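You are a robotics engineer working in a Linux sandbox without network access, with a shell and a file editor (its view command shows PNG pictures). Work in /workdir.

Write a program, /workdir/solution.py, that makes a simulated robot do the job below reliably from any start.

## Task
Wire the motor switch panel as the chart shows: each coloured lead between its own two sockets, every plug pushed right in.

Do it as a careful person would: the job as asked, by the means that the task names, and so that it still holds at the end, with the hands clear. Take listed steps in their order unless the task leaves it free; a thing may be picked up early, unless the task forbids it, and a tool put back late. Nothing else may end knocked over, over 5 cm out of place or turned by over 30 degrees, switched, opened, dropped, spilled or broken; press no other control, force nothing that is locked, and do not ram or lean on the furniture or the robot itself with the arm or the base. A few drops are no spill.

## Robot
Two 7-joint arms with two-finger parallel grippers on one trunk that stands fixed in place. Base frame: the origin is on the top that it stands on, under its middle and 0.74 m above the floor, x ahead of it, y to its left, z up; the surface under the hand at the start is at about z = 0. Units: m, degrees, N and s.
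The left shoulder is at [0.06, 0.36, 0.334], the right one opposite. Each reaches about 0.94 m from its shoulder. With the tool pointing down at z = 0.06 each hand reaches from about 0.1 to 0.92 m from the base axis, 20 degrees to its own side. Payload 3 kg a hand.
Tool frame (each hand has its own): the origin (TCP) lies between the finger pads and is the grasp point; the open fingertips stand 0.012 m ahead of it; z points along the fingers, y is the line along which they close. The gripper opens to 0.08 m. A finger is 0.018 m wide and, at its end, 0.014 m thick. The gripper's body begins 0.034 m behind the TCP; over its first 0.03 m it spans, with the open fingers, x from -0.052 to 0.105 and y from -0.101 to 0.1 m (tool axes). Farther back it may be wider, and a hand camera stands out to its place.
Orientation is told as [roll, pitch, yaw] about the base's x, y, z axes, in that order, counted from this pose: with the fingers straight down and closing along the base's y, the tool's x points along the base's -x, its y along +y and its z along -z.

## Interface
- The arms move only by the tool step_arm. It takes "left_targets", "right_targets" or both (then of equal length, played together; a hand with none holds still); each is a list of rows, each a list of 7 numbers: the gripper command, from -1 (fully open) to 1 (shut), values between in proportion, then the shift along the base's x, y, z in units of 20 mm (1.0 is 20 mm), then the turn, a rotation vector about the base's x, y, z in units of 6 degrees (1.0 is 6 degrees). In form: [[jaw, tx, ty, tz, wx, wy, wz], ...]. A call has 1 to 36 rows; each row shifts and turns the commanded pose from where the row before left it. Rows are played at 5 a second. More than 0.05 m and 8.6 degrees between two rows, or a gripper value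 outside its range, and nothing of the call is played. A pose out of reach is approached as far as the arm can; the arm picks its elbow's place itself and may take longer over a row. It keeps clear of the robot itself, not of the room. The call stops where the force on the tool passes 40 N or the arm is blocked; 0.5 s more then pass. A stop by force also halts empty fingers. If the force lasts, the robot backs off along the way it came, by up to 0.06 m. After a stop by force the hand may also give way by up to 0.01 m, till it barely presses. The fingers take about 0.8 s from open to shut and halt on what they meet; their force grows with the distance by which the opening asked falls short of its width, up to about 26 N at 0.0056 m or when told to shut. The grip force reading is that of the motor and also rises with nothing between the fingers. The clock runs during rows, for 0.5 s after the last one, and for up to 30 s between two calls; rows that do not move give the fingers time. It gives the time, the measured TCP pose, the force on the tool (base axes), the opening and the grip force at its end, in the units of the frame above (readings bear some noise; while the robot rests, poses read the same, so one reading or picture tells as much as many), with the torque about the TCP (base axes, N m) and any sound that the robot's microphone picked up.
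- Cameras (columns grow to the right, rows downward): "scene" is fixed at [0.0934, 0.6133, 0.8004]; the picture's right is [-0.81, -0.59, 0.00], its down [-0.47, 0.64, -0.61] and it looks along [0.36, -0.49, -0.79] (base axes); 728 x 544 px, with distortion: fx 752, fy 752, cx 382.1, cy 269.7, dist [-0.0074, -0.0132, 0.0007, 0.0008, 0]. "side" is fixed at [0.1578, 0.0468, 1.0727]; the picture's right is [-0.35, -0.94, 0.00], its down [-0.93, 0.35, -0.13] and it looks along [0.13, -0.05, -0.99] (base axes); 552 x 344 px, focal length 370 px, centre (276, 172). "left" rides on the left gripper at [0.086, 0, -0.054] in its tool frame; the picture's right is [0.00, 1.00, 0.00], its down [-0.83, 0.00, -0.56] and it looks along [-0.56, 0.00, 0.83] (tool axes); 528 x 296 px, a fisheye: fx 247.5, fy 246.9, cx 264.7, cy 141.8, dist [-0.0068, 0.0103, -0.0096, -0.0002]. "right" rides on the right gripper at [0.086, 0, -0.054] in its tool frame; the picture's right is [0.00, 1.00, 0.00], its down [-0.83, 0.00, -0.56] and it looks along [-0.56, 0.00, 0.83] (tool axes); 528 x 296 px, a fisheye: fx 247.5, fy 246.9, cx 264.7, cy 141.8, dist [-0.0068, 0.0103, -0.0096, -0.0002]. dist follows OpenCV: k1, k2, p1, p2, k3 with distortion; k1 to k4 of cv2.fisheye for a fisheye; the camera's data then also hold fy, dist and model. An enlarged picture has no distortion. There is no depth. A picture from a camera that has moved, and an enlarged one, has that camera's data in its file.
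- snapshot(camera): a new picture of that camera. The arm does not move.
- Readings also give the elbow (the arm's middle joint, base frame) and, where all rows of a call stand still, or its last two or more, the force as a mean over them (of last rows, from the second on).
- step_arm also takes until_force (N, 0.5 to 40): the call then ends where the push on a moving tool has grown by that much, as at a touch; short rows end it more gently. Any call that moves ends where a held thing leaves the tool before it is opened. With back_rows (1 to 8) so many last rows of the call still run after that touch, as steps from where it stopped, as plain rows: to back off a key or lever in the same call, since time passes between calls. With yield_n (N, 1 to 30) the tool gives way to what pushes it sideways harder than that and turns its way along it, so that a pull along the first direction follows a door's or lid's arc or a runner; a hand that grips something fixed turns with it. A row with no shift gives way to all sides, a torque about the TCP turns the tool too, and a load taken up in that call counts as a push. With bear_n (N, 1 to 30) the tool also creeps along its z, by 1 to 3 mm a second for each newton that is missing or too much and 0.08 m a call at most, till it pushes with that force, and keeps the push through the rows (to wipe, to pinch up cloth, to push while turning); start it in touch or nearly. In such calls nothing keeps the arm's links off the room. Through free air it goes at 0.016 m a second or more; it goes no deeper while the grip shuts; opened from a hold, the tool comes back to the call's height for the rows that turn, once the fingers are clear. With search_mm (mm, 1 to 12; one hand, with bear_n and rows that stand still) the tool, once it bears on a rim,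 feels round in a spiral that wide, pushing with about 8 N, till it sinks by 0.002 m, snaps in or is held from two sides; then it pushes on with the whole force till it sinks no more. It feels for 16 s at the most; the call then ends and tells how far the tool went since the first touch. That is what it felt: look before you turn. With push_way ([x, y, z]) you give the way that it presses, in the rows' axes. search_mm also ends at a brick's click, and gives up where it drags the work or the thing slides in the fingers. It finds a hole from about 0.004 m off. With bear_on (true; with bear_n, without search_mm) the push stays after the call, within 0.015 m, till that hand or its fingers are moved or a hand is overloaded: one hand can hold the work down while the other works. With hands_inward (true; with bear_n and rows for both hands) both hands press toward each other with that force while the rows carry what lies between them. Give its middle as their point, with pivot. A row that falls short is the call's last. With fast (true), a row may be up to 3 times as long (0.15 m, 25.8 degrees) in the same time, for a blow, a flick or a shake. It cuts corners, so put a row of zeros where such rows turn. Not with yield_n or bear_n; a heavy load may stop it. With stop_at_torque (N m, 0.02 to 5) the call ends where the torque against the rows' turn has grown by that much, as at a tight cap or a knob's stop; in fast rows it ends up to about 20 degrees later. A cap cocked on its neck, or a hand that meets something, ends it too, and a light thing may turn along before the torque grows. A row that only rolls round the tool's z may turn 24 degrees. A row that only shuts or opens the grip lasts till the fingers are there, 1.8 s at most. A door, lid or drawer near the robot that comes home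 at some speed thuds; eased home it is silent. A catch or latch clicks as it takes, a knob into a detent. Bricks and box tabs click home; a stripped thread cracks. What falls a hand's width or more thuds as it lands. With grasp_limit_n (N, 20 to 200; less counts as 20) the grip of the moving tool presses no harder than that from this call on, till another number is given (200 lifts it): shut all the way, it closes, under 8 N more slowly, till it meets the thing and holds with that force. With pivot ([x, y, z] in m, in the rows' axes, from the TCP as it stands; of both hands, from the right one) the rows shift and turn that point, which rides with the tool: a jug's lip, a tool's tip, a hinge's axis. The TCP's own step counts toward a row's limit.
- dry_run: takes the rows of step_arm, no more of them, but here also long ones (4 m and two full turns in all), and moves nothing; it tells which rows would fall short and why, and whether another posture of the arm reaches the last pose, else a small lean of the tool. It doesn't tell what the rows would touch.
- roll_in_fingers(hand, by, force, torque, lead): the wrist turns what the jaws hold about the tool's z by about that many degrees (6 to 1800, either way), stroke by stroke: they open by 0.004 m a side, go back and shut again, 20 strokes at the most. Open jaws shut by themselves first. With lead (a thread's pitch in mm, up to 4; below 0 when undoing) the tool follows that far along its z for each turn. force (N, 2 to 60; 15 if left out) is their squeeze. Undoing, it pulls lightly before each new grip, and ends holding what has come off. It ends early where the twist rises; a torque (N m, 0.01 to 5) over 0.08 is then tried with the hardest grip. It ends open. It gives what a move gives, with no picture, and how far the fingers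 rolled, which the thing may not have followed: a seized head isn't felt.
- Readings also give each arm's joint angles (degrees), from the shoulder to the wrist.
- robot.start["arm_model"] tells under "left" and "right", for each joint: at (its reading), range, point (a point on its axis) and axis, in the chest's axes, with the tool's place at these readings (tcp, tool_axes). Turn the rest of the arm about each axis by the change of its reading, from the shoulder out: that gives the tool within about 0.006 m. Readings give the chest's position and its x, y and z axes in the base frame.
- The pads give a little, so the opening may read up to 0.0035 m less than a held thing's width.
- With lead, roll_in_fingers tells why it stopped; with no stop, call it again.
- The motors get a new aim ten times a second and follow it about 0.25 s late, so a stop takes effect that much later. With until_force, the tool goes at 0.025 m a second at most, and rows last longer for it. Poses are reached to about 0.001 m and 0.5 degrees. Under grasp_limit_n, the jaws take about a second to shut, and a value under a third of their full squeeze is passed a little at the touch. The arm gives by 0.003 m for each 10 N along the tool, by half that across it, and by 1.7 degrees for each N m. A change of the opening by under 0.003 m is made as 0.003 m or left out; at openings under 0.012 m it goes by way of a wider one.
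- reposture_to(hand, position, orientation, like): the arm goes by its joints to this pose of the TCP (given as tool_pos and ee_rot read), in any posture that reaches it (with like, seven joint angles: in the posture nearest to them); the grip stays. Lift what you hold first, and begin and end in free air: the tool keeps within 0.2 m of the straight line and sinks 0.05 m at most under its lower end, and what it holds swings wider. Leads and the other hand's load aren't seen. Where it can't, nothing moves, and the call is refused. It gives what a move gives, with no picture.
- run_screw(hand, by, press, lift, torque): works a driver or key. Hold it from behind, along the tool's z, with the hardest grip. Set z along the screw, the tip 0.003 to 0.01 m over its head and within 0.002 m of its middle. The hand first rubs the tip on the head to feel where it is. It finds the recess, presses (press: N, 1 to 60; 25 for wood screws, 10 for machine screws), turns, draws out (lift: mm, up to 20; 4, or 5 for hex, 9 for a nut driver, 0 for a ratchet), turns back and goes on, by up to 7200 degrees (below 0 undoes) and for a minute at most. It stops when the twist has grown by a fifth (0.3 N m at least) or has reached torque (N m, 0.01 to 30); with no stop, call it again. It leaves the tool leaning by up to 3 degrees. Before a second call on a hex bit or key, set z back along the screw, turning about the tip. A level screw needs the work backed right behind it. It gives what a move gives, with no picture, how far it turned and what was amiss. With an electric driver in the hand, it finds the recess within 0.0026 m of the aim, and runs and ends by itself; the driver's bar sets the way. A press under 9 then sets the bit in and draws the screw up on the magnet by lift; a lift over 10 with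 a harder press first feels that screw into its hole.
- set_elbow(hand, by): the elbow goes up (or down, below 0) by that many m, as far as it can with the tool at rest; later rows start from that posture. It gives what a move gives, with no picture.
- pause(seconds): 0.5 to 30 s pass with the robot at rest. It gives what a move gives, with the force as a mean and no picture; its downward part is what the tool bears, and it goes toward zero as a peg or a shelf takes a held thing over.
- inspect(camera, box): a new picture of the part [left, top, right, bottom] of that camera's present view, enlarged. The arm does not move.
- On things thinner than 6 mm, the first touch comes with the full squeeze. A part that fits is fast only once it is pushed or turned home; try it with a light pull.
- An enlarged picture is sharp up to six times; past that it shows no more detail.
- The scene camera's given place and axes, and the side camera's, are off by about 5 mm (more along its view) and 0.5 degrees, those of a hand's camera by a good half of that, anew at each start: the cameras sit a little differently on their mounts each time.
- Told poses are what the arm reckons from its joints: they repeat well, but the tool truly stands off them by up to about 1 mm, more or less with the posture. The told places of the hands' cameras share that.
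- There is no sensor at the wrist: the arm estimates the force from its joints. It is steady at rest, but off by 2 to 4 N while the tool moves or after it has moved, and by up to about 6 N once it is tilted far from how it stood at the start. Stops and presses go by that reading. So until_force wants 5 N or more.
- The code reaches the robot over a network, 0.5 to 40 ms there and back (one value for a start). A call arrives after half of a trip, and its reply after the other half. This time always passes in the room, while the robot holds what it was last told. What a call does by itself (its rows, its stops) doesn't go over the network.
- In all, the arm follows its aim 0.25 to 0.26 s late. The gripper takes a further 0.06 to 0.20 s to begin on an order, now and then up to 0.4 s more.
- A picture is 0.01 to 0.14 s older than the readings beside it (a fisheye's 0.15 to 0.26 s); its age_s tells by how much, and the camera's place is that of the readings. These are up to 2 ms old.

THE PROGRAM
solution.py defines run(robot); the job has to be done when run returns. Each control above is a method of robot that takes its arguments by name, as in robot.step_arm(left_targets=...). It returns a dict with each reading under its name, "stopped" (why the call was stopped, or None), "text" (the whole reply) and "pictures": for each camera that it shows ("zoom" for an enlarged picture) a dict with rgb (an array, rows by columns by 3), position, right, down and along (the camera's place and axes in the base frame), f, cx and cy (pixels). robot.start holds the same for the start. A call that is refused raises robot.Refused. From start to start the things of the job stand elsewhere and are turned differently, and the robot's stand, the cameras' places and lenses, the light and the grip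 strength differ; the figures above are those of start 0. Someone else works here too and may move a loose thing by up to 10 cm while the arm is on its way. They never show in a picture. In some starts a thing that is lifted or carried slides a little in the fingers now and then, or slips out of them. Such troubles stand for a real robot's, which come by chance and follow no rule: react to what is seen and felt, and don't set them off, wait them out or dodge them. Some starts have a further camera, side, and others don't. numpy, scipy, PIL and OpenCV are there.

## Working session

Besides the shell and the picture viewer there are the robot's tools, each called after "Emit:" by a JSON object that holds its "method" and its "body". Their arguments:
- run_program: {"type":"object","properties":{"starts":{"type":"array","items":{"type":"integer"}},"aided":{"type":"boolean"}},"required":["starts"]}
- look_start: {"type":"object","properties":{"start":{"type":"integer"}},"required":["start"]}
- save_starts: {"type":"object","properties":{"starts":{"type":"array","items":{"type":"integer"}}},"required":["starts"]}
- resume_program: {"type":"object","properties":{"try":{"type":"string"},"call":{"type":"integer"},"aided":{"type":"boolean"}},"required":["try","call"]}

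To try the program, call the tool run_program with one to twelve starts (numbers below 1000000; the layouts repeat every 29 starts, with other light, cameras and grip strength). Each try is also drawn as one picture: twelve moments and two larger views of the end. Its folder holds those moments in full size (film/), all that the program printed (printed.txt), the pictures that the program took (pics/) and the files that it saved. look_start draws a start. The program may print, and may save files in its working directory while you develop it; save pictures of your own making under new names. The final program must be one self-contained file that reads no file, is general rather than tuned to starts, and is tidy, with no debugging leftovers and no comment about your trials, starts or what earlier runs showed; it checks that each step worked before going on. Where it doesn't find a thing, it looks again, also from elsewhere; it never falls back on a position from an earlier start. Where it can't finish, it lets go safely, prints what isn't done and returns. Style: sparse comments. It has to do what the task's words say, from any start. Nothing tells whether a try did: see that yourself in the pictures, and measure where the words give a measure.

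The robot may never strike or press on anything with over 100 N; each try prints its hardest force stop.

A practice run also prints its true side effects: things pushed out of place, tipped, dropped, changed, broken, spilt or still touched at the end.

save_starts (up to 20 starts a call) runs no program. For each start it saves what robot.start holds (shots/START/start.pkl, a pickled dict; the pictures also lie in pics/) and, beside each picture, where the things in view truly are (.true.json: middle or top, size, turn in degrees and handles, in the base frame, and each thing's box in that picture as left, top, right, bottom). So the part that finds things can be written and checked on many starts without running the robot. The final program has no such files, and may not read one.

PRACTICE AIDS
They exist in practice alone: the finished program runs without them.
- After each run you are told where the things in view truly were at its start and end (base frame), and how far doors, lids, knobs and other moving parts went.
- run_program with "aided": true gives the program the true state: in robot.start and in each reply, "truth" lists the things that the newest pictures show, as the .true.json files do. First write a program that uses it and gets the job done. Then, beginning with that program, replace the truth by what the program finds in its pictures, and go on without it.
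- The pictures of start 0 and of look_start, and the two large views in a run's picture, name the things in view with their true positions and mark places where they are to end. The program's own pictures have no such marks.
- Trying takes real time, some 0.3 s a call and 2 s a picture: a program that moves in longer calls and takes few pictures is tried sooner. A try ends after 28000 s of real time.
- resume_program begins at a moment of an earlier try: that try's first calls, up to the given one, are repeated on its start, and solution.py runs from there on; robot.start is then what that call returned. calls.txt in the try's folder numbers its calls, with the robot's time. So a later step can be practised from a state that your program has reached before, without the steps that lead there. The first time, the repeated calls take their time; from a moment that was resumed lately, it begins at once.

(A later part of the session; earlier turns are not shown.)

Emit:
{"method": "run_program", "body": {"starts": [53,54,89,59,85,61,70,84,66,50], "aided": true}}

```text
start 53: the program ran to its end; ended at 537 s after 354 calls; force stops 1, the hardest at 40 N; side effects: none; picture: runs/033_start53/film.png
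truly, at the start (base frame, m): yellow link lead middle [0.215, 0.132, 0.003]; yellow plug middle [0.3, 0.121, 0.006], turned -113.0 degrees; yellow plug middle [0.282, 0.079, 0.006], turned -113.0 degrees; green link lead middle [0.303, 0.062, 0.003]; green plug middle [0.382, 0.102, 0.006], turned -99.0 degrees; green plug middle [0.375, 0.057, 0.006], turned -99.0 degrees; blue link lead middle [0.24, -0.139, 0.003]; blue plug middle [0.351, -0.041, 0.006], turned -95.0 degrees; blue plug middle [0.332, -0.255, 0.006], turned -95.0 degrees; red link lead middle [0.293, -0.303, 0.003]; red plug middle [0.378, -0.299, 0.006], turned -103.0 degrees; red plug middle [0.368, -0.343, 0.006], turned -103.0 degrees; black link lead middle [0.228, -0.432, 0.003]; black plug middle [0.313, -0.418, 0.006], turned -96.0 degrees; black plug middle [0.308, -0.464, 0.006], turned -96.0 degrees; white link lead middle [0.342, 0.222, 0.003]
truly, at the end (base frame, m): yellow link lead middle [0.341, -0.156, 0.032]; yellow plug middle [0.42, -0.122, 0.05], turned -90.0 degrees; yellow plug middle [0.42, -0.186, 0.05], turned -90.0 degrees; green link lead middle [0.352, -0.345, 0.041]; green plug middle [0.42, -0.402, 0.05], turned -90.0 degrees; green plug middle [0.42, -0.3, 0.05], turned -90.0 degrees; blue link lead middle [0.342, -0.07, 0.028]; blue plug middle [0.42, 0.082, 0.05], turned -90.0 degrees; blue plug middle [0.42, -0.224, 0.05], turned -90.0 degrees; red link lead middle [0.353, 0.067, 0.037]; red plug middle [0.42, 0.018, 0.05], turned -90.0 degrees; red plug middle [0.42, 0.12, 0.05], turned -90.0 degrees; black link lead middle [0.343, -0.312, 0.032]; black plug middle [0.42, -0.262, 0.05], turned -90.0 degrees; black plug middle [0.42, -0.364, 0.05], turned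 -90.0 degrees; white link lead middle [0.34, -0.053, 0.036]
Trying again: the white lead is not between the pads
All six leads are wired and every plug is right in.

start 54: the program ran to its end; ended at 579 s after 373 calls; force stops 0; side effects: none; picture: runs/033_start54/film.png
truly, at the start (base frame, m): yellow link lead middle [0.173, 0.109, 0.003]; yellow plug middle [0.258, 0.12, 0.006], turned -98.0 degrees; yellow plug middle [0.251, 0.075, 0.006], turned -98.0 degrees; green link lead middle [0.294, 0.051, 0.003]; green plug middle [0.378, 0.076, 0.006], turned -97.0 degrees; green plug middle [0.373, 0.03, 0.006], turned -97.0 degrees; blue link lead middle [0.233, -0.175, 0.003]; blue plug middle [0.317, -0.053, 0.006], turned -82.0 degrees; blue plug middle [0.35, -0.265, 0.006], turned -81.0 degrees; red link lead middle [0.196, -0.173, 0.006]; red plug middle [0.283, -0.181, 0.006], turned -110.0 degrees; red plug middle [0.262, -0.225, 0.006], turned -110.0 degrees; black link lead middle [0.257, -0.374, 0.003]; black plug middle [0.341, -0.392, 0.006], turned -118.0 degrees; black plug middle [0.32, -0.433, 0.006], turned -118.0 degrees; white link lead middle [0.365, 0.257, 0.003]
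truly, at the end (base frame, m): yellow link lead middle [0.34, -0.153, 0.034]; yellow plug middle [0.42, -0.122, 0.05], turned -90.0 degrees; yellow plug middle [0.42, -0.186, 0.05], turned -90.0 degrees; green link lead middle [0.352, -0.347, 0.035]; green plug middle [0.42, -0.402, 0.05], turned -90.0 degrees; green plug middle [0.42, -0.3, 0.05], turned -89.0 degrees; blue link lead middle [0.342, -0.07, 0.027]; blue plug middle [0.42, 0.082, 0.05], turned -90.0 degrees; blue plug middle [0.42, -0.224, 0.05], turned -90.0 degrees; red link lead middle [0.353, 0.068, 0.036]; red plug middle [0.42, 0.018, 0.05], turned -91.0 degrees; red plug middle [0.42, 0.12, 0.05], turned -90.0 degrees; black link lead middle [0.342, -0.311, 0.035]; black plug middle [0.42, -0.262, 0.05], turned -90.0 degrees; black plug middle [0.42, -0.364, 0.05], turned -90.0 degrees; white link lead middle [0.342, -0.053, 0.031]
Trying again: the white lead is not between the pads
All six leads are wired and every plug is right in.

start 89: the program ran to its end; ended at 519 s after 338 calls; force stops 0; side effects: none; picture: runs/033_start89/film.png
truly, at the start (base frame, m): yellow link lead middle [0.229, 0.11, 0.003]; yellow plug middle [0.31, 0.14, 0.006], turned -85.0 degrees; yellow plug middle [0.314, 0.094, 0.006], turned -85.0 degrees; green link lead middle [0.288, 0.048, 0.003]; green plug middle [0.373, 0.061, 0.006], turned -96.0 degrees; green plug middle [0.367, 0.015, 0.006], turned -96.0 degrees; blue link lead middle [0.243, -0.149, 0.003]; blue plug middle [0.331, -0.029, 0.006], turned -83.0 degrees; blue plug middle [0.358, -0.243, 0.006], turned -83.0 degrees; red link lead middle [0.245, -0.326, 0.003]; red plug middle [0.329, -0.31, 0.006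], turned -94.0 degrees; red plug middle [0.326, -0.356, 0.006], turned -94.0 degrees; black link lead middle [0.22, -0.408, 0.003]; black plug middle [0.304, -0.393, 0.006], turned -95.0 degrees; black plug middle [0.3, -0.438, 0.006], turned -95.0 degrees; white link lead middle [0.392, 0.274, 0.003]
truly, at the end (base frame, m): yellow link lead middle [0.342, -0.156, 0.031]; yellow plug middle [0.42, -0.122, 0.05], turned -90.0 degrees; yellow plug middle [0.42, -0.186, 0.05], turned -90.0 degrees; green link lead middle [0.353, -0.349, 0.032]; green plug middle [0.42, -0.402, 0.05], turned -90.0 degrees; green plug middle [0.42, -0.3, 0.05], turned -89.0 degrees; blue link lead middle [0.342, -0.07, 0.028]; blue plug middle [0.42, 0.082, 0.05], turned -90.0 degrees; blue plug middle [0.42, -0.224, 0.05], turned -90.0 degrees; red link lead middle [0.353, 0.067, 0.038]; red plug middle [0.42, 0.018, 0.05], turned -91.0 degrees; red plug middle [0.42, 0.12, 0.05], turned -90.0 degrees; black link lead middle [0.343, -0.312, 0.034]; black plug middle [0.42, -0.262, 0.05], turned -90.0 degrees; black plug middle [0.42, -0.364, 0.05], turned -89.0 degrees; white link lead middle [0.342, -0.053, 0.031]
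All six leads are wired and every plug is right in.

start 59: the program ran to its end; ended at 472 s after 323 calls; force stops 0; side effects: none; picture: runs/033_start59/film.png
truly, at the start (base frame, m): yellow link lead middle [0.217, 0.243, 0.003]; yellow plug middle [0.302, 0.249, 0.006], turned -101.0 degrees; yellow plug middle [0.293, 0.204, 0.006], turned -101.0 degrees; green link lead middle [0.161, 0.089, 0.003]; green plug middle [0.229, 0.141, 0.006], turned -68.0 degrees; green plug middle [0.247, 0.099, 0.006], turned -68.0 degrees; blue link lead middle [0.181, -0.048, 0.003]; blue plug middle [0.295, 0.047, 0.006], turned -96.0 degrees; blue plug middle [0.271, -0.166, 0.006], turned -96.0 degrees; red link lead middle [0.223, -0.245, 0.003]; red plug middle [0.303, -0.213, 0.006], turned -84.0 degrees; red plug middle [0.308, -0.258, 0.006], turned -83.0 degrees; black link lead middle [0.225, -0.326, 0.003]; black plug middle [0.31, -0.314, 0.006], turned -98.0 degrees; black plug middle [0.304, -0.36, 0.006], turned -98.0 degrees; white link lead middle [0.245, 0.338, 0.003]
truly, at the end (base frame, m): yellow link lead middle [0.29, -0.054, 0.034]; yellow plug middle [0.37, -0.022, 0.05], turned -90.0 degrees; yellow plug middle [0.37, -0.086, 0.05], turned -90.0 degrees; green link lead middle [0.303, -0.248, 0.035]; green plug middle [0.37, -0.302, 0.05], turned -91.0 degrees; green plug middle [0.37, -0.2, 0.05], turned -90.0 degrees; blue link lead middle [0.291, 0.03, 0.029]; blue plug middle [0.37, 0.182, 0.05], turned -90.0 degrees; blue plug middle [0.37, -0.124, 0.05], turned -90.0 degrees; red link lead middle [0.303, 0.167, 0.037]; red plug middle [0.37, 0.118, 0.05], turned -90.0 degrees; red plug middle [0.37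, 0.22, 0.05], turned -90.0 degrees; black link lead middle [0.293, -0.212, 0.034]; black plug middle [0.37, -0.162, 0.05], turned -90.0 degrees; black plug middle [0.37, -0.264, 0.05], turned -91.0 degrees; white link lead middle [0.29, 0.048, 0.036]
All six leads are wired and every plug is right in.

start 85: the program ran to its end; ended at 544 s after 362 calls; force stops 1, the hardest at 40 N; side effects: none; picture: runs/033_start85/film.png
truly, at the start (base frame, m): yellow link lead middle [0.221, 0.317, 0.003]; yellow plug middle [0.304, 0.337, 0.006], turned -92.0 degrees; yellow plug middle [0.303, 0.291, 0.006], turned -92.0 degrees; green link lead middle [0.225, 0.214, 0.003]; green plug middle [0.304, 0.249, 0.006], turned -78.0 degrees; green plug middle [0.305, 0.22, 0.006], turned -71.0 degrees; blue link lead middle [0.201, 0.055, 0.003]; blue plug middle [0.315, 0.142, 0.006], turned -101.0 degrees; blue plug middle [0.29, -0.06, 0.006], turned -96.0 degrees; red link lead middle [0.233, -0.155, 0.003]; red plug middle [0.302, -0.105, 0.006], turned -70.0 degrees; red plug middle [0.318, -0.148, 0.006], turned -70.0 degrees; black link lead middle [0.248, -0.233, 0.003]; black plug middle [0.331, -0.214, 0.006], turned -93.0 degrees; black plug middle [0.329, -0.26, 0.006], turned -93.0 degrees; white link lead middle [0.332, 0.486, 0.003]
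truly, at the end (base frame, m): yellow link lead middle [0.291, 0.046, 0.033]; yellow plug middle [0.37, 0.078, 0.05], turned -90.0 degrees; yellow plug middle [0.37, 0.014, 0.05], turned -90.0 degrees; green link lead middle [0.303, -0.148, 0.036]; green plug middle [0.37, -0.202, 0.05], turned -91.0 degrees; green plug middle [0.37, -0.1, 0.05], turned -90.0 degrees; blue link lead middle [0.292, 0.13, 0.028]; blue plug middle [0.37, 0.282, 0.05], turned -90.0 degrees; blue plug middle [0.37, -0.024, 0.05], turned -90.0 degrees; red link lead middle [0.303, 0.269, 0.034]; red plug middle [0.37, 0.218, 0.05], turned -91.0 degrees; red plug middle [0.37, 0.32, 0.05], turned -90.0 degrees; black link lead middle [0.293, -0.112, 0.034]; black plug middle [0.37, -0.062, 0.05], turned -90.0 degrees; black plug middle [0.37, -0.164, 0.05], turned -91.0 degrees; white link lead middle [0.29, 0.148, 0.033]
Trying again: the fingers met something beside the white lead
Trying again: a motion was stopped: out of reach
All six leads are wired and every plug is right in.

start 61: the program ran to its end; ended at 482 s after 321 calls; force stops 0; side effects: none; picture: runs/033_start61/film.png
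truly, at the start (base frame, m): yellow link lead middle [0.265, 0.147, 0.003]; yellow plug middle [0.345, 0.177, 0.006], turned -85.0 degrees; yellow plug middle [0.349, 0.131, 0.006], turned -85.0 degrees; green link lead middle [0.296, 0.052, 0.003]; green plug middle [0.372, 0.09, 0.006], turned -77.0 degrees; green plug middle [0.382, 0.045, 0.006], turned -77.0 degrees; blue link lead middle [0.231, -0.109, 0.003]; blue plug middle [0.301, 0.022, 0.006], turned -75.0 degrees; blue plug middle [0.358, -0.186, 0.006], turned -75.0 degrees; red link lead middle [0.24, -0.268, 0.003]; red plug middle [0.317, -0.232, 0.006], turned -81.0 degrees; red plug middle [0.325, -0.278, 0.006], turned -81.0 degrees; black link lead middle [0.281, -0.338, 0.003]; black plug middle [0.365, -0.319, 0.006], turned -93.0 degrees; black plug middle [0.363, -0.365, 0.006], turned -93.0 degrees; white link lead middle [0.327, 0.324, 0.003]
truly, at the end (base frame, m): yellow link lead middle [0.34, -0.104, 0.034]; yellow plug middle [0.42, -0.072, 0.05], turned -90.0 degrees; yellow plug middle [0.42, -0.136, 0.05], turned -90.0 degrees; green link lead middle [0.352, -0.299, 0.032]; green plug middle [0.42, -0.352, 0.05], turned -91.0 degrees; green plug middle [0.42, -0.25, 0.05], turned -89.0 degrees; blue link lead middle [0.341, -0.021, 0.028]; blue plug middle [0.42, 0.132, 0.05], turned -90.0 degrees; blue plug middle [0.42, -0.174, 0.05], turned -90.0 degrees; red link lead middle [0.353, 0.118, 0.037]; red plug middle [0.42, 0.068, 0.05], turned -91.0 degrees; red plug middle [0.42, 0.17, 0.05], turned -90.0 degrees; black link lead middle [0.342, -0.262, 0.036]; black plug middle [0.42, -0.212, 0.05], turned -90.0 degrees; black plug middle [0.42, -0.314, 0.05], turned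 -90.0 degrees; white link lead middle [0.34, -0.002, 0.035]
All six leads are wired and every plug is right in.

start 70: the program ran to its end; ended at 471 s after 321 calls; force stops 0; side effects: none; picture: runs/033_start70/film.png
truly, at the start (base frame, m): yellow link lead middle [0.244, 0.133, 0.003]; yellow plug middle [0.314, 0.182, 0.006], turned -70.0 degrees; yellow plug middle [0.33, 0.14, 0.006], turned -70.0 degrees; green link lead middle [0.23, 0.074, 0.003]; green plug middle [0.312, 0.099, 0.006], turned -88.0 degrees; green plug middle [0.313, 0.053, 0.006], turned -89.0 degrees; blue link lead middle [0.218, -0.12, 0.003]; blue plug middle [0.305, 0.0, 0.006], turned -82.0 degrees; blue plug middle [0.334, -0.213, 0.006], turned -82.0 degrees; red link lead middle [0.237, -0.283, 0.003]; red plug middle [0.319, -0.262, 0.006], turned -92.0 degrees; red plug middle [0.318, -0.308, 0.006], turned -91.0 degrees; black link lead middle [0.267, -0.399, 0.003]; black plug middle [0.348, -0.37, 0.006], turned -86.0 degrees; black plug middle [0.352, -0.416, 0.006], turned -85.0 degrees; white link lead middle [0.275, 0.29, 0.003]
truly, at the end (base frame, m): yellow link lead middle [0.34, -0.105, 0.034]; yellow plug middle [0.42, -0.072, 0.05], turned -90.0 degrees; yellow plug middle [0.42, -0.136, 0.05], turned -90.0 degrees; green link lead middle [0.353, -0.298, 0.034]; green plug middle [0.42, -0.352, 0.05], turned -90.0 degrees; green plug middle [0.42, -0.25, 0.05], turned -90.0 degrees; blue link lead middle [0.341, -0.021, 0.028]; blue plug middle [0.42, 0.132, 0.05], turned -90.0 degrees; blue plug middle [0.42, -0.174, 0.05], turned -90.0 degrees; red link lead middle [0.353, 0.117, 0.038]; red plug middle [0.42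, 0.068, 0.05], turned -91.0 degrees; red plug middle [0.42, 0.17, 0.05], turned -90.0 degrees; black link lead middle [0.342, -0.262, 0.035]; black plug middle [0.42, -0.212, 0.05], turned -90.0 degrees; black plug middle [0.42, -0.314, 0.05], turned -90.0 degrees; white link lead middle [0.34, -0.002, 0.035]
All six leads are wired and every plug is right in.

start 84: the program ran to its end; ended at 555 s after 355 calls; force stops 0; side effects: none; picture: runs/033_start84/film.png
truly, at the start (base frame, m): yellow link lead middle [0.24, 0.339, 0.003]; yellow plug middle [0.31, 0.388, 0.006], turned -70.0 degrees; yellow plug middle [0.326, 0.345, 0.006], turned -72.0 degrees; green link lead middle [0.217, 0.286, 0.005]; green plug middle [0.295, 0.262, 0.006], turned -120.0 degrees; green plug middle [0.29, 0.246, 0.006], turned -105.0 degrees; blue link lead middle [0.261, 0.133, 0.003]; blue plug middle [0.375, 0.249, 0.006], turned -93.0 degrees; blue plug middle [0.365, 0.034, 0.006], turned -93.0 degrees; red link lead middle [0.223, -0.033, 0.003]; red plug middle [0.296, 0.012, 0.006], turned -74.0 degrees; red plug middle [0.309, -0.032, 0.006], turned -74.0 degrees; black link lead middle [0.313, -0.247, 0.003]; black plug middle [0.383, -0.197, 0.006], turned -70.0 degrees; black plug middle [0.399, -0.241, 0.006], turned -70.0 degrees; white link lead middle [0.346, 0.532, 0.003]
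truly, at the end (base frame, m): yellow link lead middle [0.341, 0.094, 0.032]; yellow plug middle [0.42, 0.128, 0.05], turned -90.0 degrees; yellow plug middle [0.42, 0.064, 0.05], turned -90.0 degrees; green link lead middle [0.352, -0.099, 0.037]; green plug middle [0.42, -0.152, 0.05], turned -90.0 degrees; green plug middle [0.42, -0.05, 0.05], turned -89.0 degrees; blue link lead middle [0.338, 0.172, 0.026]; blue plug middle [0.42, 0.332, 0.05], turned -90.0 degrees; blue plug middle [0.42, 0.026, 0.05], turned -90.0 degrees; red link lead middle [0.352, 0.318, 0.035]; red plug middle [0.42, 0.268, 0.05], turned -90.0 degrees; red plug middle [0.42, 0.37, 0.05], turned -89.0 degrees; black link lead middle [0.342, -0.062, 0.036]; black plug middle [0.42, -0.012, 0.05], turned -90.0 degrees; black plug middle [0.42, -0.114, 0.05], turned -90.0 degrees; white link lead middle [0.34, 0.197, 0.035]
Trying again: the fingers met something beside the yellow lead
All six leads are wired and every plug is right in.

start 66: the program ran to its end; ended at 579 s after 389 calls; force stops 1, the hardest at 40 N; side effects: none; picture: runs/033_start66/film.png
truly, at the start (base frame, m): yellow link lead middle [0.203, 0.155, 0.003]; yellow plug middle [0.284, 0.181, 0.006], turned -87.0 degrees; yellow plug middle [0.286, 0.138, 0.006], turned -85.0 degrees; green link lead middle [0.288, 0.104, 0.003]; green plug middle [0.365, 0.141, 0.006], turned -79.0 degrees; green plug middle [0.373, 0.096, 0.006], turned -80.0 degrees; blue link lead middle [0.227, -0.053, 0.003]; blue plug middle [0.303, 0.075, 0.006], turned -77.0 degrees; blue plug middle [0.351, -0.134, 0.006], turned -77.0 degrees; red link lead middle [0.284, -0.24, 0.005]; red plug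 middle [0.356, -0.191, 0.006], turned -68.0 degrees; red plug middle [0.366, -0.23, 0.006], turned -68.0 degrees; black link lead middle [0.29, -0.296, 0.004]; black plug middle [0.368, -0.329, 0.006], turned -125.0 degrees; black plug middle [0.348, -0.356, 0.006], turned -120.0 degrees; white link lead middle [0.347, 0.326, 0.003]
truly, at the end (base frame, m): yellow link lead middle [0.342, -0.056, 0.03]; yellow plug middle [0.42, -0.022, 0.05], turned -90.0 degrees; yellow plug middle [0.42, -0.086, 0.05], turned -90.0 degrees; green link lead middle [0.352, -0.25, 0.036]; green plug middle [0.42, -0.302, 0.05], turned -91.0 degrees; green plug middle [0.42, -0.2, 0.05], turned -89.0 degrees; blue link lead middle [0.343, 0.031, 0.028]; blue plug middle [0.42, 0.182, 0.05], turned -90.0 degrees; blue plug middle [0.42, -0.124, 0.05], turned -90.0 degrees; red link lead middle [0.353, 0.167, 0.037]; red plug middle [0.42, 0.118, 0.05], turned -90.0 degrees; red plug middle [0.42, 0.22, 0.05], turned -90.0 degrees; black link lead middle [0.389, -0.192, 0.044]; black plug middle [0.42, -0.162, 0.05], turned 90.0 degrees; black plug middle [0.42, -0.264, 0.05], turned 89.0 degrees; white link lead middle [0.34, 0.048, 0.036]
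Trying again: the fingers met something beside the black lead
Trying again: the black lead is not between the pads
Trying again: the fingers met something beside the black lead
All six leads are wired and every plug is right in.

start 50: the program ran to its end; ended at 475 s after 322 calls; force stops 0; side effects: none; picture: runs/033_start50/film.png
truly, at the start (base frame, m): yellow link lead middle [0.272, 0.184, 0.003]; yellow plug middle [0.344, 0.231, 0.006], turned -72.0 degrees; yellow plug middle [0.358, 0.187, 0.006], turned -72.0 degrees; green link lead middle [0.246, 0.101, 0.003]; green plug middle [0.325, 0.134, 0.006], turned -83.0 degrees; green plug middle [0.331, 0.088, 0.006], turned -83.0 degrees; blue link lead middle [0.268, -0.047, 0.003]; blue plug middle [0.381, 0.049, 0.006], turned -96.0 degrees; blue plug middle [0.358, -0.164, 0.006], turned -96.0 degrees; red link lead middle [0.283, -0.231, 0.003]; red plug middle [0.367, -0.216, 0.006], turned -96.0 degrees; red plug middle [0.363, -0.262, 0.006], turned -96.0 degrees; black link lead middle [0.286, -0.315, 0.003]; black plug middle [0.368, -0.341, 0.006], turned -123.0 degrees; black plug middle [0.343, -0.38, 0.006], turned -123.0 degrees; white link lead middle [0.329, 0.311, 0.003]
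truly, at the end (base frame, m): yellow link lead middle [0.34, -0.054, 0.035]; yellow plug middle [0.42, -0.022, 0.05], turned -90.0 degrees; yellow plug middle [0.42, -0.086, 0.05], turned -90.0 degrees; green link lead middle [0.353, -0.249, 0.036]; green plug middle [0.42, -0.302, 0.05], turned -90.0 degrees; green plug middle [0.42, -0.2, 0.05], turned -90.0 degrees; blue link lead middle [0.341, 0.029, 0.029]; blue plug middle [0.42, 0.182, 0.05], turned -90.0 degrees; blue plug middle [0.42, -0.124, 0.05], turned -90.0 degrees; red link lead middle [0.353, 0.167, 0.037]; red plug middle [0.42, 0.118, 0.05], turned -91.0 degrees; red plug middle [0.42, 0.22, 0.05], turned -90.0 degrees; black link lead middle [0.342, -0.211, 0.037]; black plug middle [0.42, -0.162, 0.05], turned -90.0 degrees; black plug middle [0.42, -0.264, 0.05], turned -90.0 degrees; white link lead middle [0.339, 0.047, 0.036]
All six leads are wired and every plug is right in.
```

```bash
cd /workdir; ls; wc -l src/*.py; ls runs | tail -20
```

```text
dev
pics
runs
shots
solution.py
src
src_015
src_017
src_022
src_023
src_027
start0
tmp
  109 src/a_head.py
   30 src/b_calib.py
   87 src/c_panel.py
   45 src/d_chart.py
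  162 src/e_leads.py
  152 src/f_survey.py
  157 src/g_arms.py
  289 src/h_plan.py
  382 src/i_job.py
 1413 total
028_start2
028_start20
028_start21
028_start33
028_start37
028_start55
029_start2
030_start2
031_start2
032_start2
033_start50
033_start53
033_start54
033_start59
033_start61
033_start66
033_start70
033_start84
033_start85
033_start89
```

```bash
cd /workdir; cat src/a_head.py src/b_calib.py src/c_panel.py src/d_chart.py
```

```text
"""Wires the motor switch panel: reads the chart, then plugs in one lead after another."""
from collections import Counter, namedtuple
from itertools import combinations, product

import cv2
import numpy as np
from scipy import ndimage
from scipy.spatial.transform import Rotation

SIDES = {"left": 1, "right": -1}
HANDS = tuple(SIDES)
COLOURS = ("red", "blue", "white", "yellow", "black", "green")
UP = np.array([0.0, 0.0, 1.0])

# Sockets from left to right, measured along the panel from its middle.
SOCKETS = np.array([261, 223, 159, 121, 57, 19, -45, -83, -121, -159, -223, -261]) / 1000
SOCKET_Z, RING = 0.050, 0.0075
PANEL_HALF = 0.315
PANEL_DEPTH = 0.11

# A plug along its axis, from its middle: pin tip, barrel front and rear, end of the cone.
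TIP, FRONT, REAR, TAIL = 0.026, 0.010, -0.018, -0.026
BARREL = 0.006
LEG_GAP = 0.066

OPENING = 0.020
GRIP_AT, GRIP_Z = -0.009, 0.0132
CARRY_Z = 0.335
SHOULDER = np.array([0.06, 0.36, 0.334])
UPPER_ARM, FOREARM = 0.327, 0.393
CALL_ROWS = 36
STIFFNESS = 2100
EASY_POSTURE = [0, -20, 0, 145, 0, 75, 0]
STANDOFF = 0.010
HELD_BOX = [200, 206, 328, 286]


class Trouble(Exception):
    """A step did not work out; the job goes on from a fresh look."""


def first(pair):
    return pair[0]


def other(hand):
    return HANDS[1 - HANDS.index(hand)]


def unit(angle):
    return np.array([np.cos(angle), np.sin(angle), 0.0])


def wrap(angle):
    return (angle + np.pi) % (2 * np.pi) - np.pi


def attitude(yaw=0.0, pitch=0.0, roll=0.0):
    """Tool axes as columns. A pitch below zero points the fingers forward."""
    return Rotation.from_euler("xyz", [roll, pitch, yaw]).as_matrix() @ np.diag([-1.0, 1.0, -1.0])


def lattice(*axes):
    return np.stack(np.meshgrid(*axes, indexing="ij"), -1)


def search(score, centre, span, steps, rounds=3):
    """Coarse-to-fine grid search for the best score; returns the parameters and that score."""
    centre, span, steps = np.array(centre, float), np.array(span, float), np.array(steps)
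    for _ in range(rounds):
        grid = lattice(*[np.linspace(c - s, c + s, n) for c, s, n in zip(centre, span, steps)])
        grid = grid.reshape(-1, len(centre))
        values = np.concatenate([score(grid[i:i + 2000]) for i in range(0, len(grid), 2000)])
        centre = grid[values.argmax()]
        span = 2 * span / np.maximum(steps - 1, 1)
        steps = np.minimum(steps, 7)
    return centre, values.max()


class View:
    """A picture with its camera."""

    def __init__(self, picture, shift=0.0, turn=(0.0, 0.0, 0.0)):
        self.rgb = picture["rgb"].astype(np.float32)
        self.origin = np.array(picture["position"], float) + shift
        self.axes = Rotation.from_rotvec(turn).apply([picture["right"], picture["down"], picture["along"]])
        self.focal = np.array([picture["f"], picture.get("fy", picture["f"])], float)
        self.centre = np.array([picture["cx"], picture["cy"]], float)
        self.fisheye = picture["dist"] if picture.get("model") == "fisheye" else None

    def project(self, points):
        q = ((points - self.origin) @ self.axes.T).astype(np.float32)
        if self.fisheye is None:
            scale = 1 / np.maximum(q[..., 2], 1e-4)
        else:
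            radius = np.hypot(q[..., 0], q[..., 1]) + 1e-9
            angle = np.minimum(np.arctan2(radius, q[..., 2]), 1.3)
            scale = angle * (1 + angle ** 2 * np.polyval(self.fisheye[::-1], angle ** 2)) / radius
        return q[..., :2] * scale[..., None] * self.focal + self.centre

    def sample(self, image, points, outside=0.0):
        """Values of an image of this view at points in space."""
        uv = self.project(points).astype(np.float32)
        flat = uv.reshape(-1, 2)
        padded = np.resize(flat, (len(flat) // 1000 + 1, 1000, 2))
        values = cv2.remap(image, padded, None, cv2.INTER_LINEAR, borderValue=(outside,) * 4)
        return values.reshape(-1, *image.shape[2:])[:len(flat)].reshape(*uv.shape[:-1], *image.shape[2:])


def mount_error(view, position, axes):
    """Shift and turn of the camera on its mount (tool axes), from the edges of the fully open fingers."""
    # Edges in mm (outward from the pad, along the tool), with the brighter side on their left.
    edges = [((9.1, -4), (9.1, 8), 8), ((0.4, -13), (6.3, -7), 8), ((14.1, 8), (14.1, -4), 3),
             ((17, -19.5), (9, -7), -3), ((25.5, -20.1), (16, -6.2), -3),
             ((7.5, 9.9), (0, 9.9), 3), ((10, 9.9), (13.3, 9.9), 2)]
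    marks = []
    for a, b, count in edges:
        along = np.subtract(b, a)
        normal = np.sign(count) * np.array([along[1], -along[0]]) / np.linalg.norm(along)
        marks += [[p + 0.6 * normal, p - 0.6 * normal] for p in np.linspace(a, b, abs(count))]
    marks = np.array(marks) / 1000
    points = np.concatenate([np.stack([np.full(marks.shape[:2], 0.009), side * (0.04 + marks[..., 0]),
                                       marks[..., 1]], -1) for side in (-1, 1)])
    grey = cv2.GaussianBlur(view.rgb.mean(2), (0, 0), 0.8)
    grey /= np.median(grey)

    eye, along = (view.origin - position) @ axes, view.axes[2] @ axes

    def contrast(errors):
        rays = points - eye - errors[:, None, None, :3]
        rays -= errors[:, 3, None, None, None] * np.cross(along, rays)
        level = view.sample(grey, view.origin + rays @ axes.T)
        return np.tanh(2 * (level[..., 0] - level[..., 1])).mean(1)

    error, _ = search(contrast, [0, 0, 0, 0], [0.014, 0.012, 0.017, 0], [29, 25, 35, 1], rounds=1)
    error, quality = search(contrast, error, [0.0015, 0.0015, 0.0015, 0.018], [7, 7, 7, 9])
    return error[:3], error[3] * along, quality


class Panel:
    """Frame of the panel: u runs into its face, v along it to the left, z stays z."""

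    def __init__(self, x, y, yaw):
        self.origin, self.yaw = np.array([x, y, 0.0]), yaw
        self.inward, self.left = unit(yaw), unit(yaw + np.pi / 2)
        self.axes = np.array([self.inward, self.left, UP])

    def place(self, uvz):
        return self.origin + np.asarray(uvz) @ self.axes

    def local(self, points):
        return (points - self.origin) @ self.axes.T

    def pose(self, u, v, z, pitch=0.0):
        """A tool pose that faces the panel."""
        return np.r_[self.place([u, v, z]), self.yaw, pitch]


def table_colour(view):
    """Median colour of the table top in front of the robot."""
    spots = lattice(np.arange(0.18, 0.40, 0.005), np.arange(-0.45, 0.45, 0.005), [0.0]).reshape(-1, 3)
    colours = view.sample(view.rgb, spots)
    return np.median(colours[colours.sum(1) > 60], 0)


def goldness(view, table):
    rgb = cv2.GaussianBlur(view.rgb, (0, 0), 0.6) / table * np.float32([1.0, 0.87, 0.73])
    return np.clip((np.minimum(rgb[..., 0], 1.2 * rgb[..., 1]) - rgb[..., 2]) / (rgb.mean(2) + 0.3), 0, 0.6)


def ring_score(view, gold, centres, yaw=0.0):
    """How much each point looks like the middle of a socket's gold ring."""
    turns = np.linspace(0, 2 * np.pi, 10, endpoint=False)[:, None]
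    circle = np.cos(turns) * unit(yaw + np.pi / 2) + np.sin(turns) * UP
    ring, around = (view.sample(gold, centres[..., None, :] + r * circle) for r in (0.0052, 0.0105))
    return ring.mean(-1) - ring.std(-1) - around.mean(-1) - 0.4 * view.sample(gold, centres)


def find_ring(view, gold, panel, v):
    """Middle of the ring near v in a distant picture, and its score."""
    spot, score = search(lambda uvz: ring_score(view, gold, panel.place(uvz), panel.yaw),
                         [0, v, SOCKET_Z], [0.006, 0.006, 0], [17, 17, 1])
    return panel.place(spot), score


def fit_ring(view, gold, panel, v):
    """Middle of the ring near v, from its outer edge in an enlarged picture, and its score."""
    turns = np.linspace(0, 2 * np.pi, 32, endpoint=False)[:, None]
    circle = np.cos(turns) * panel.left + np.sin(turns) * UP

    def edge(uvz):
        inner, outer = (view.sample(gold, panel.place(uvz)[:, None] + (RING + r) * circle) for r in (-0.0004, 0.0004))
        return (inner - outer).mean(1)

    spot, score = search(edge, [0, v, SOCKET_Z], [0, 0.006, 0.006], [1, 31, 31])
    return panel.place(spot), score


def find_panel(views):
    """Fits the row of twelve rings; returns None unless nearly all of them are seen."""
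    step = 0.002
    xs, ys = np.arange(0.32, 0.62, step), np.arange(-0.6, 0.6, step)
    golds = [goldness(view, table_colour(view)) for view in views]
    spots = lattice(xs, ys, [SOCKET_Z])[:, :, 0]
    rings = np.max([ring_score(view, gold, spots) for view, gold in zip(views, golds)], 0)
    rings = ndimage.gaussian_filter(np.clip(ndimage.maximum_filter(rings, 3), 0, 0.15), 1)

    def row_score(poses):
        x, y, yaw = poses.T[..., None]
        cells = [(x - SOCKETS * np.sin(yaw) - xs[0]) / step, (y + SOCKETS * np.cos(yaw) - ys[0]) / step]
        return ndimage.map_coordinates(rings, cells, order=0).sum(1)

    rough = Panel(*search(row_score, [0.46, 0, 0], [0.12, 0.3, 0.3], [61, 151, 61], rounds=1)[0])
    seen = []
    for v in SOCKETS:
        centre, score = max((find_ring(view, gold, rough, v) for view, gold in zip(views, golds)),
                            key=lambda found: found[1])
        if score > 0.06:
            seen.append((v, *centre[:2]))
    if len(seen) < 11:
        return None
    seen = np.array(seen)
    (dx, dy), (x, y) = np.polyfit(seen[:, 0], seen[:, 1:], 1)
    return Panel(x, y, np.arctan2(-dx, dy))


def read_chart(view, panel):
    """Follows lines across the chart's wires and returns {colour: its two sockets}, or None."""
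    heights, widths = np.arange(0.36, 0.06, -0.001), np.arange(0.42, -0.42, -0.001)
    picture = view.sample(view.rgb, panel.place(lattice([0.25], widths, heights)[0].swapaxes(0, 1)))
    paper = cv2.blur(cv2.morphologyEx(picture, cv2.MORPH_CLOSE, np.ones((25, 25), np.uint8)), (15, 15))
    card = paper.min(2) > 0.72 * np.percentile(paper.min(2), 97)
    red, green, blue = np.moveaxis(picture / (paper + 1), -1, 0)
    inks = {"red": red - np.maximum(green, blue) > 0.17,
            "blue": blue - np.maximum(red, green) > 0.12,
            "yellow": np.minimum(red, green) - blue > 0.25,
            "green": green - np.maximum(red, blue) > 0.07}
    inks["red"] &= ~inks["yellow"]
    coloured = ndimage.binary_dilation(np.any(list(inks.values()), 0), iterations=2)
    inks["black"] = (np.maximum(np.maximum(red, green), blue) < 0.5) & ~coloured
    columns, votes = np.arange(len(widths)), []
    for slope in np.arange(-0.1, 0.11, 0.02):
        for row in range(0, len(heights), 2):
            rows = np.clip(row + slope * (columns - columns.mean()), 0, len(heights) - 1).astype(int)
            wires = []
            for colour, ink in inks.items():
                ends = np.flatnonzero(np.diff(np.r_[0, (ink & card)[rows, columns], 0]))
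                runs = [(a + b) / 2 for a, b in ends.reshape(-1, 2) if 2 <= b - a <= 16]
                if len(runs) != 2:
                    break
                wires += [(at, colour) for at in runs]
            else:
                votes += match_terminals(sorted(wires))
    best = max(votes, key=votes.count, default=None)
    if best is None or votes.count(best) < max(4, 0.7 * len(votes)):
        return None
    return {colour: [i for i, c in enumerate(best) if c == colour] for colour in COLOURS}


def match_terminals(wires):
    """Spreads ten inked wires over the twelve terminals; the two left over take the white one."""
    at, found = np.array([w[0] for w in wires]), []
    for blank in combinations(range(12), 2):
        spacing = np.delete(SOCKETS, blank)
        error = np.polyval(np.polyfit(spacing, at, 2), spacing) - at
        if np.abs(error).max() < 0.012 * np.ptp(at):
            colours = iter(w[1] for w in wires)
            found.append(tuple("white" if i in blank else next(colours) for i in range(12)))
    return found if len(found) == 1 else []
```

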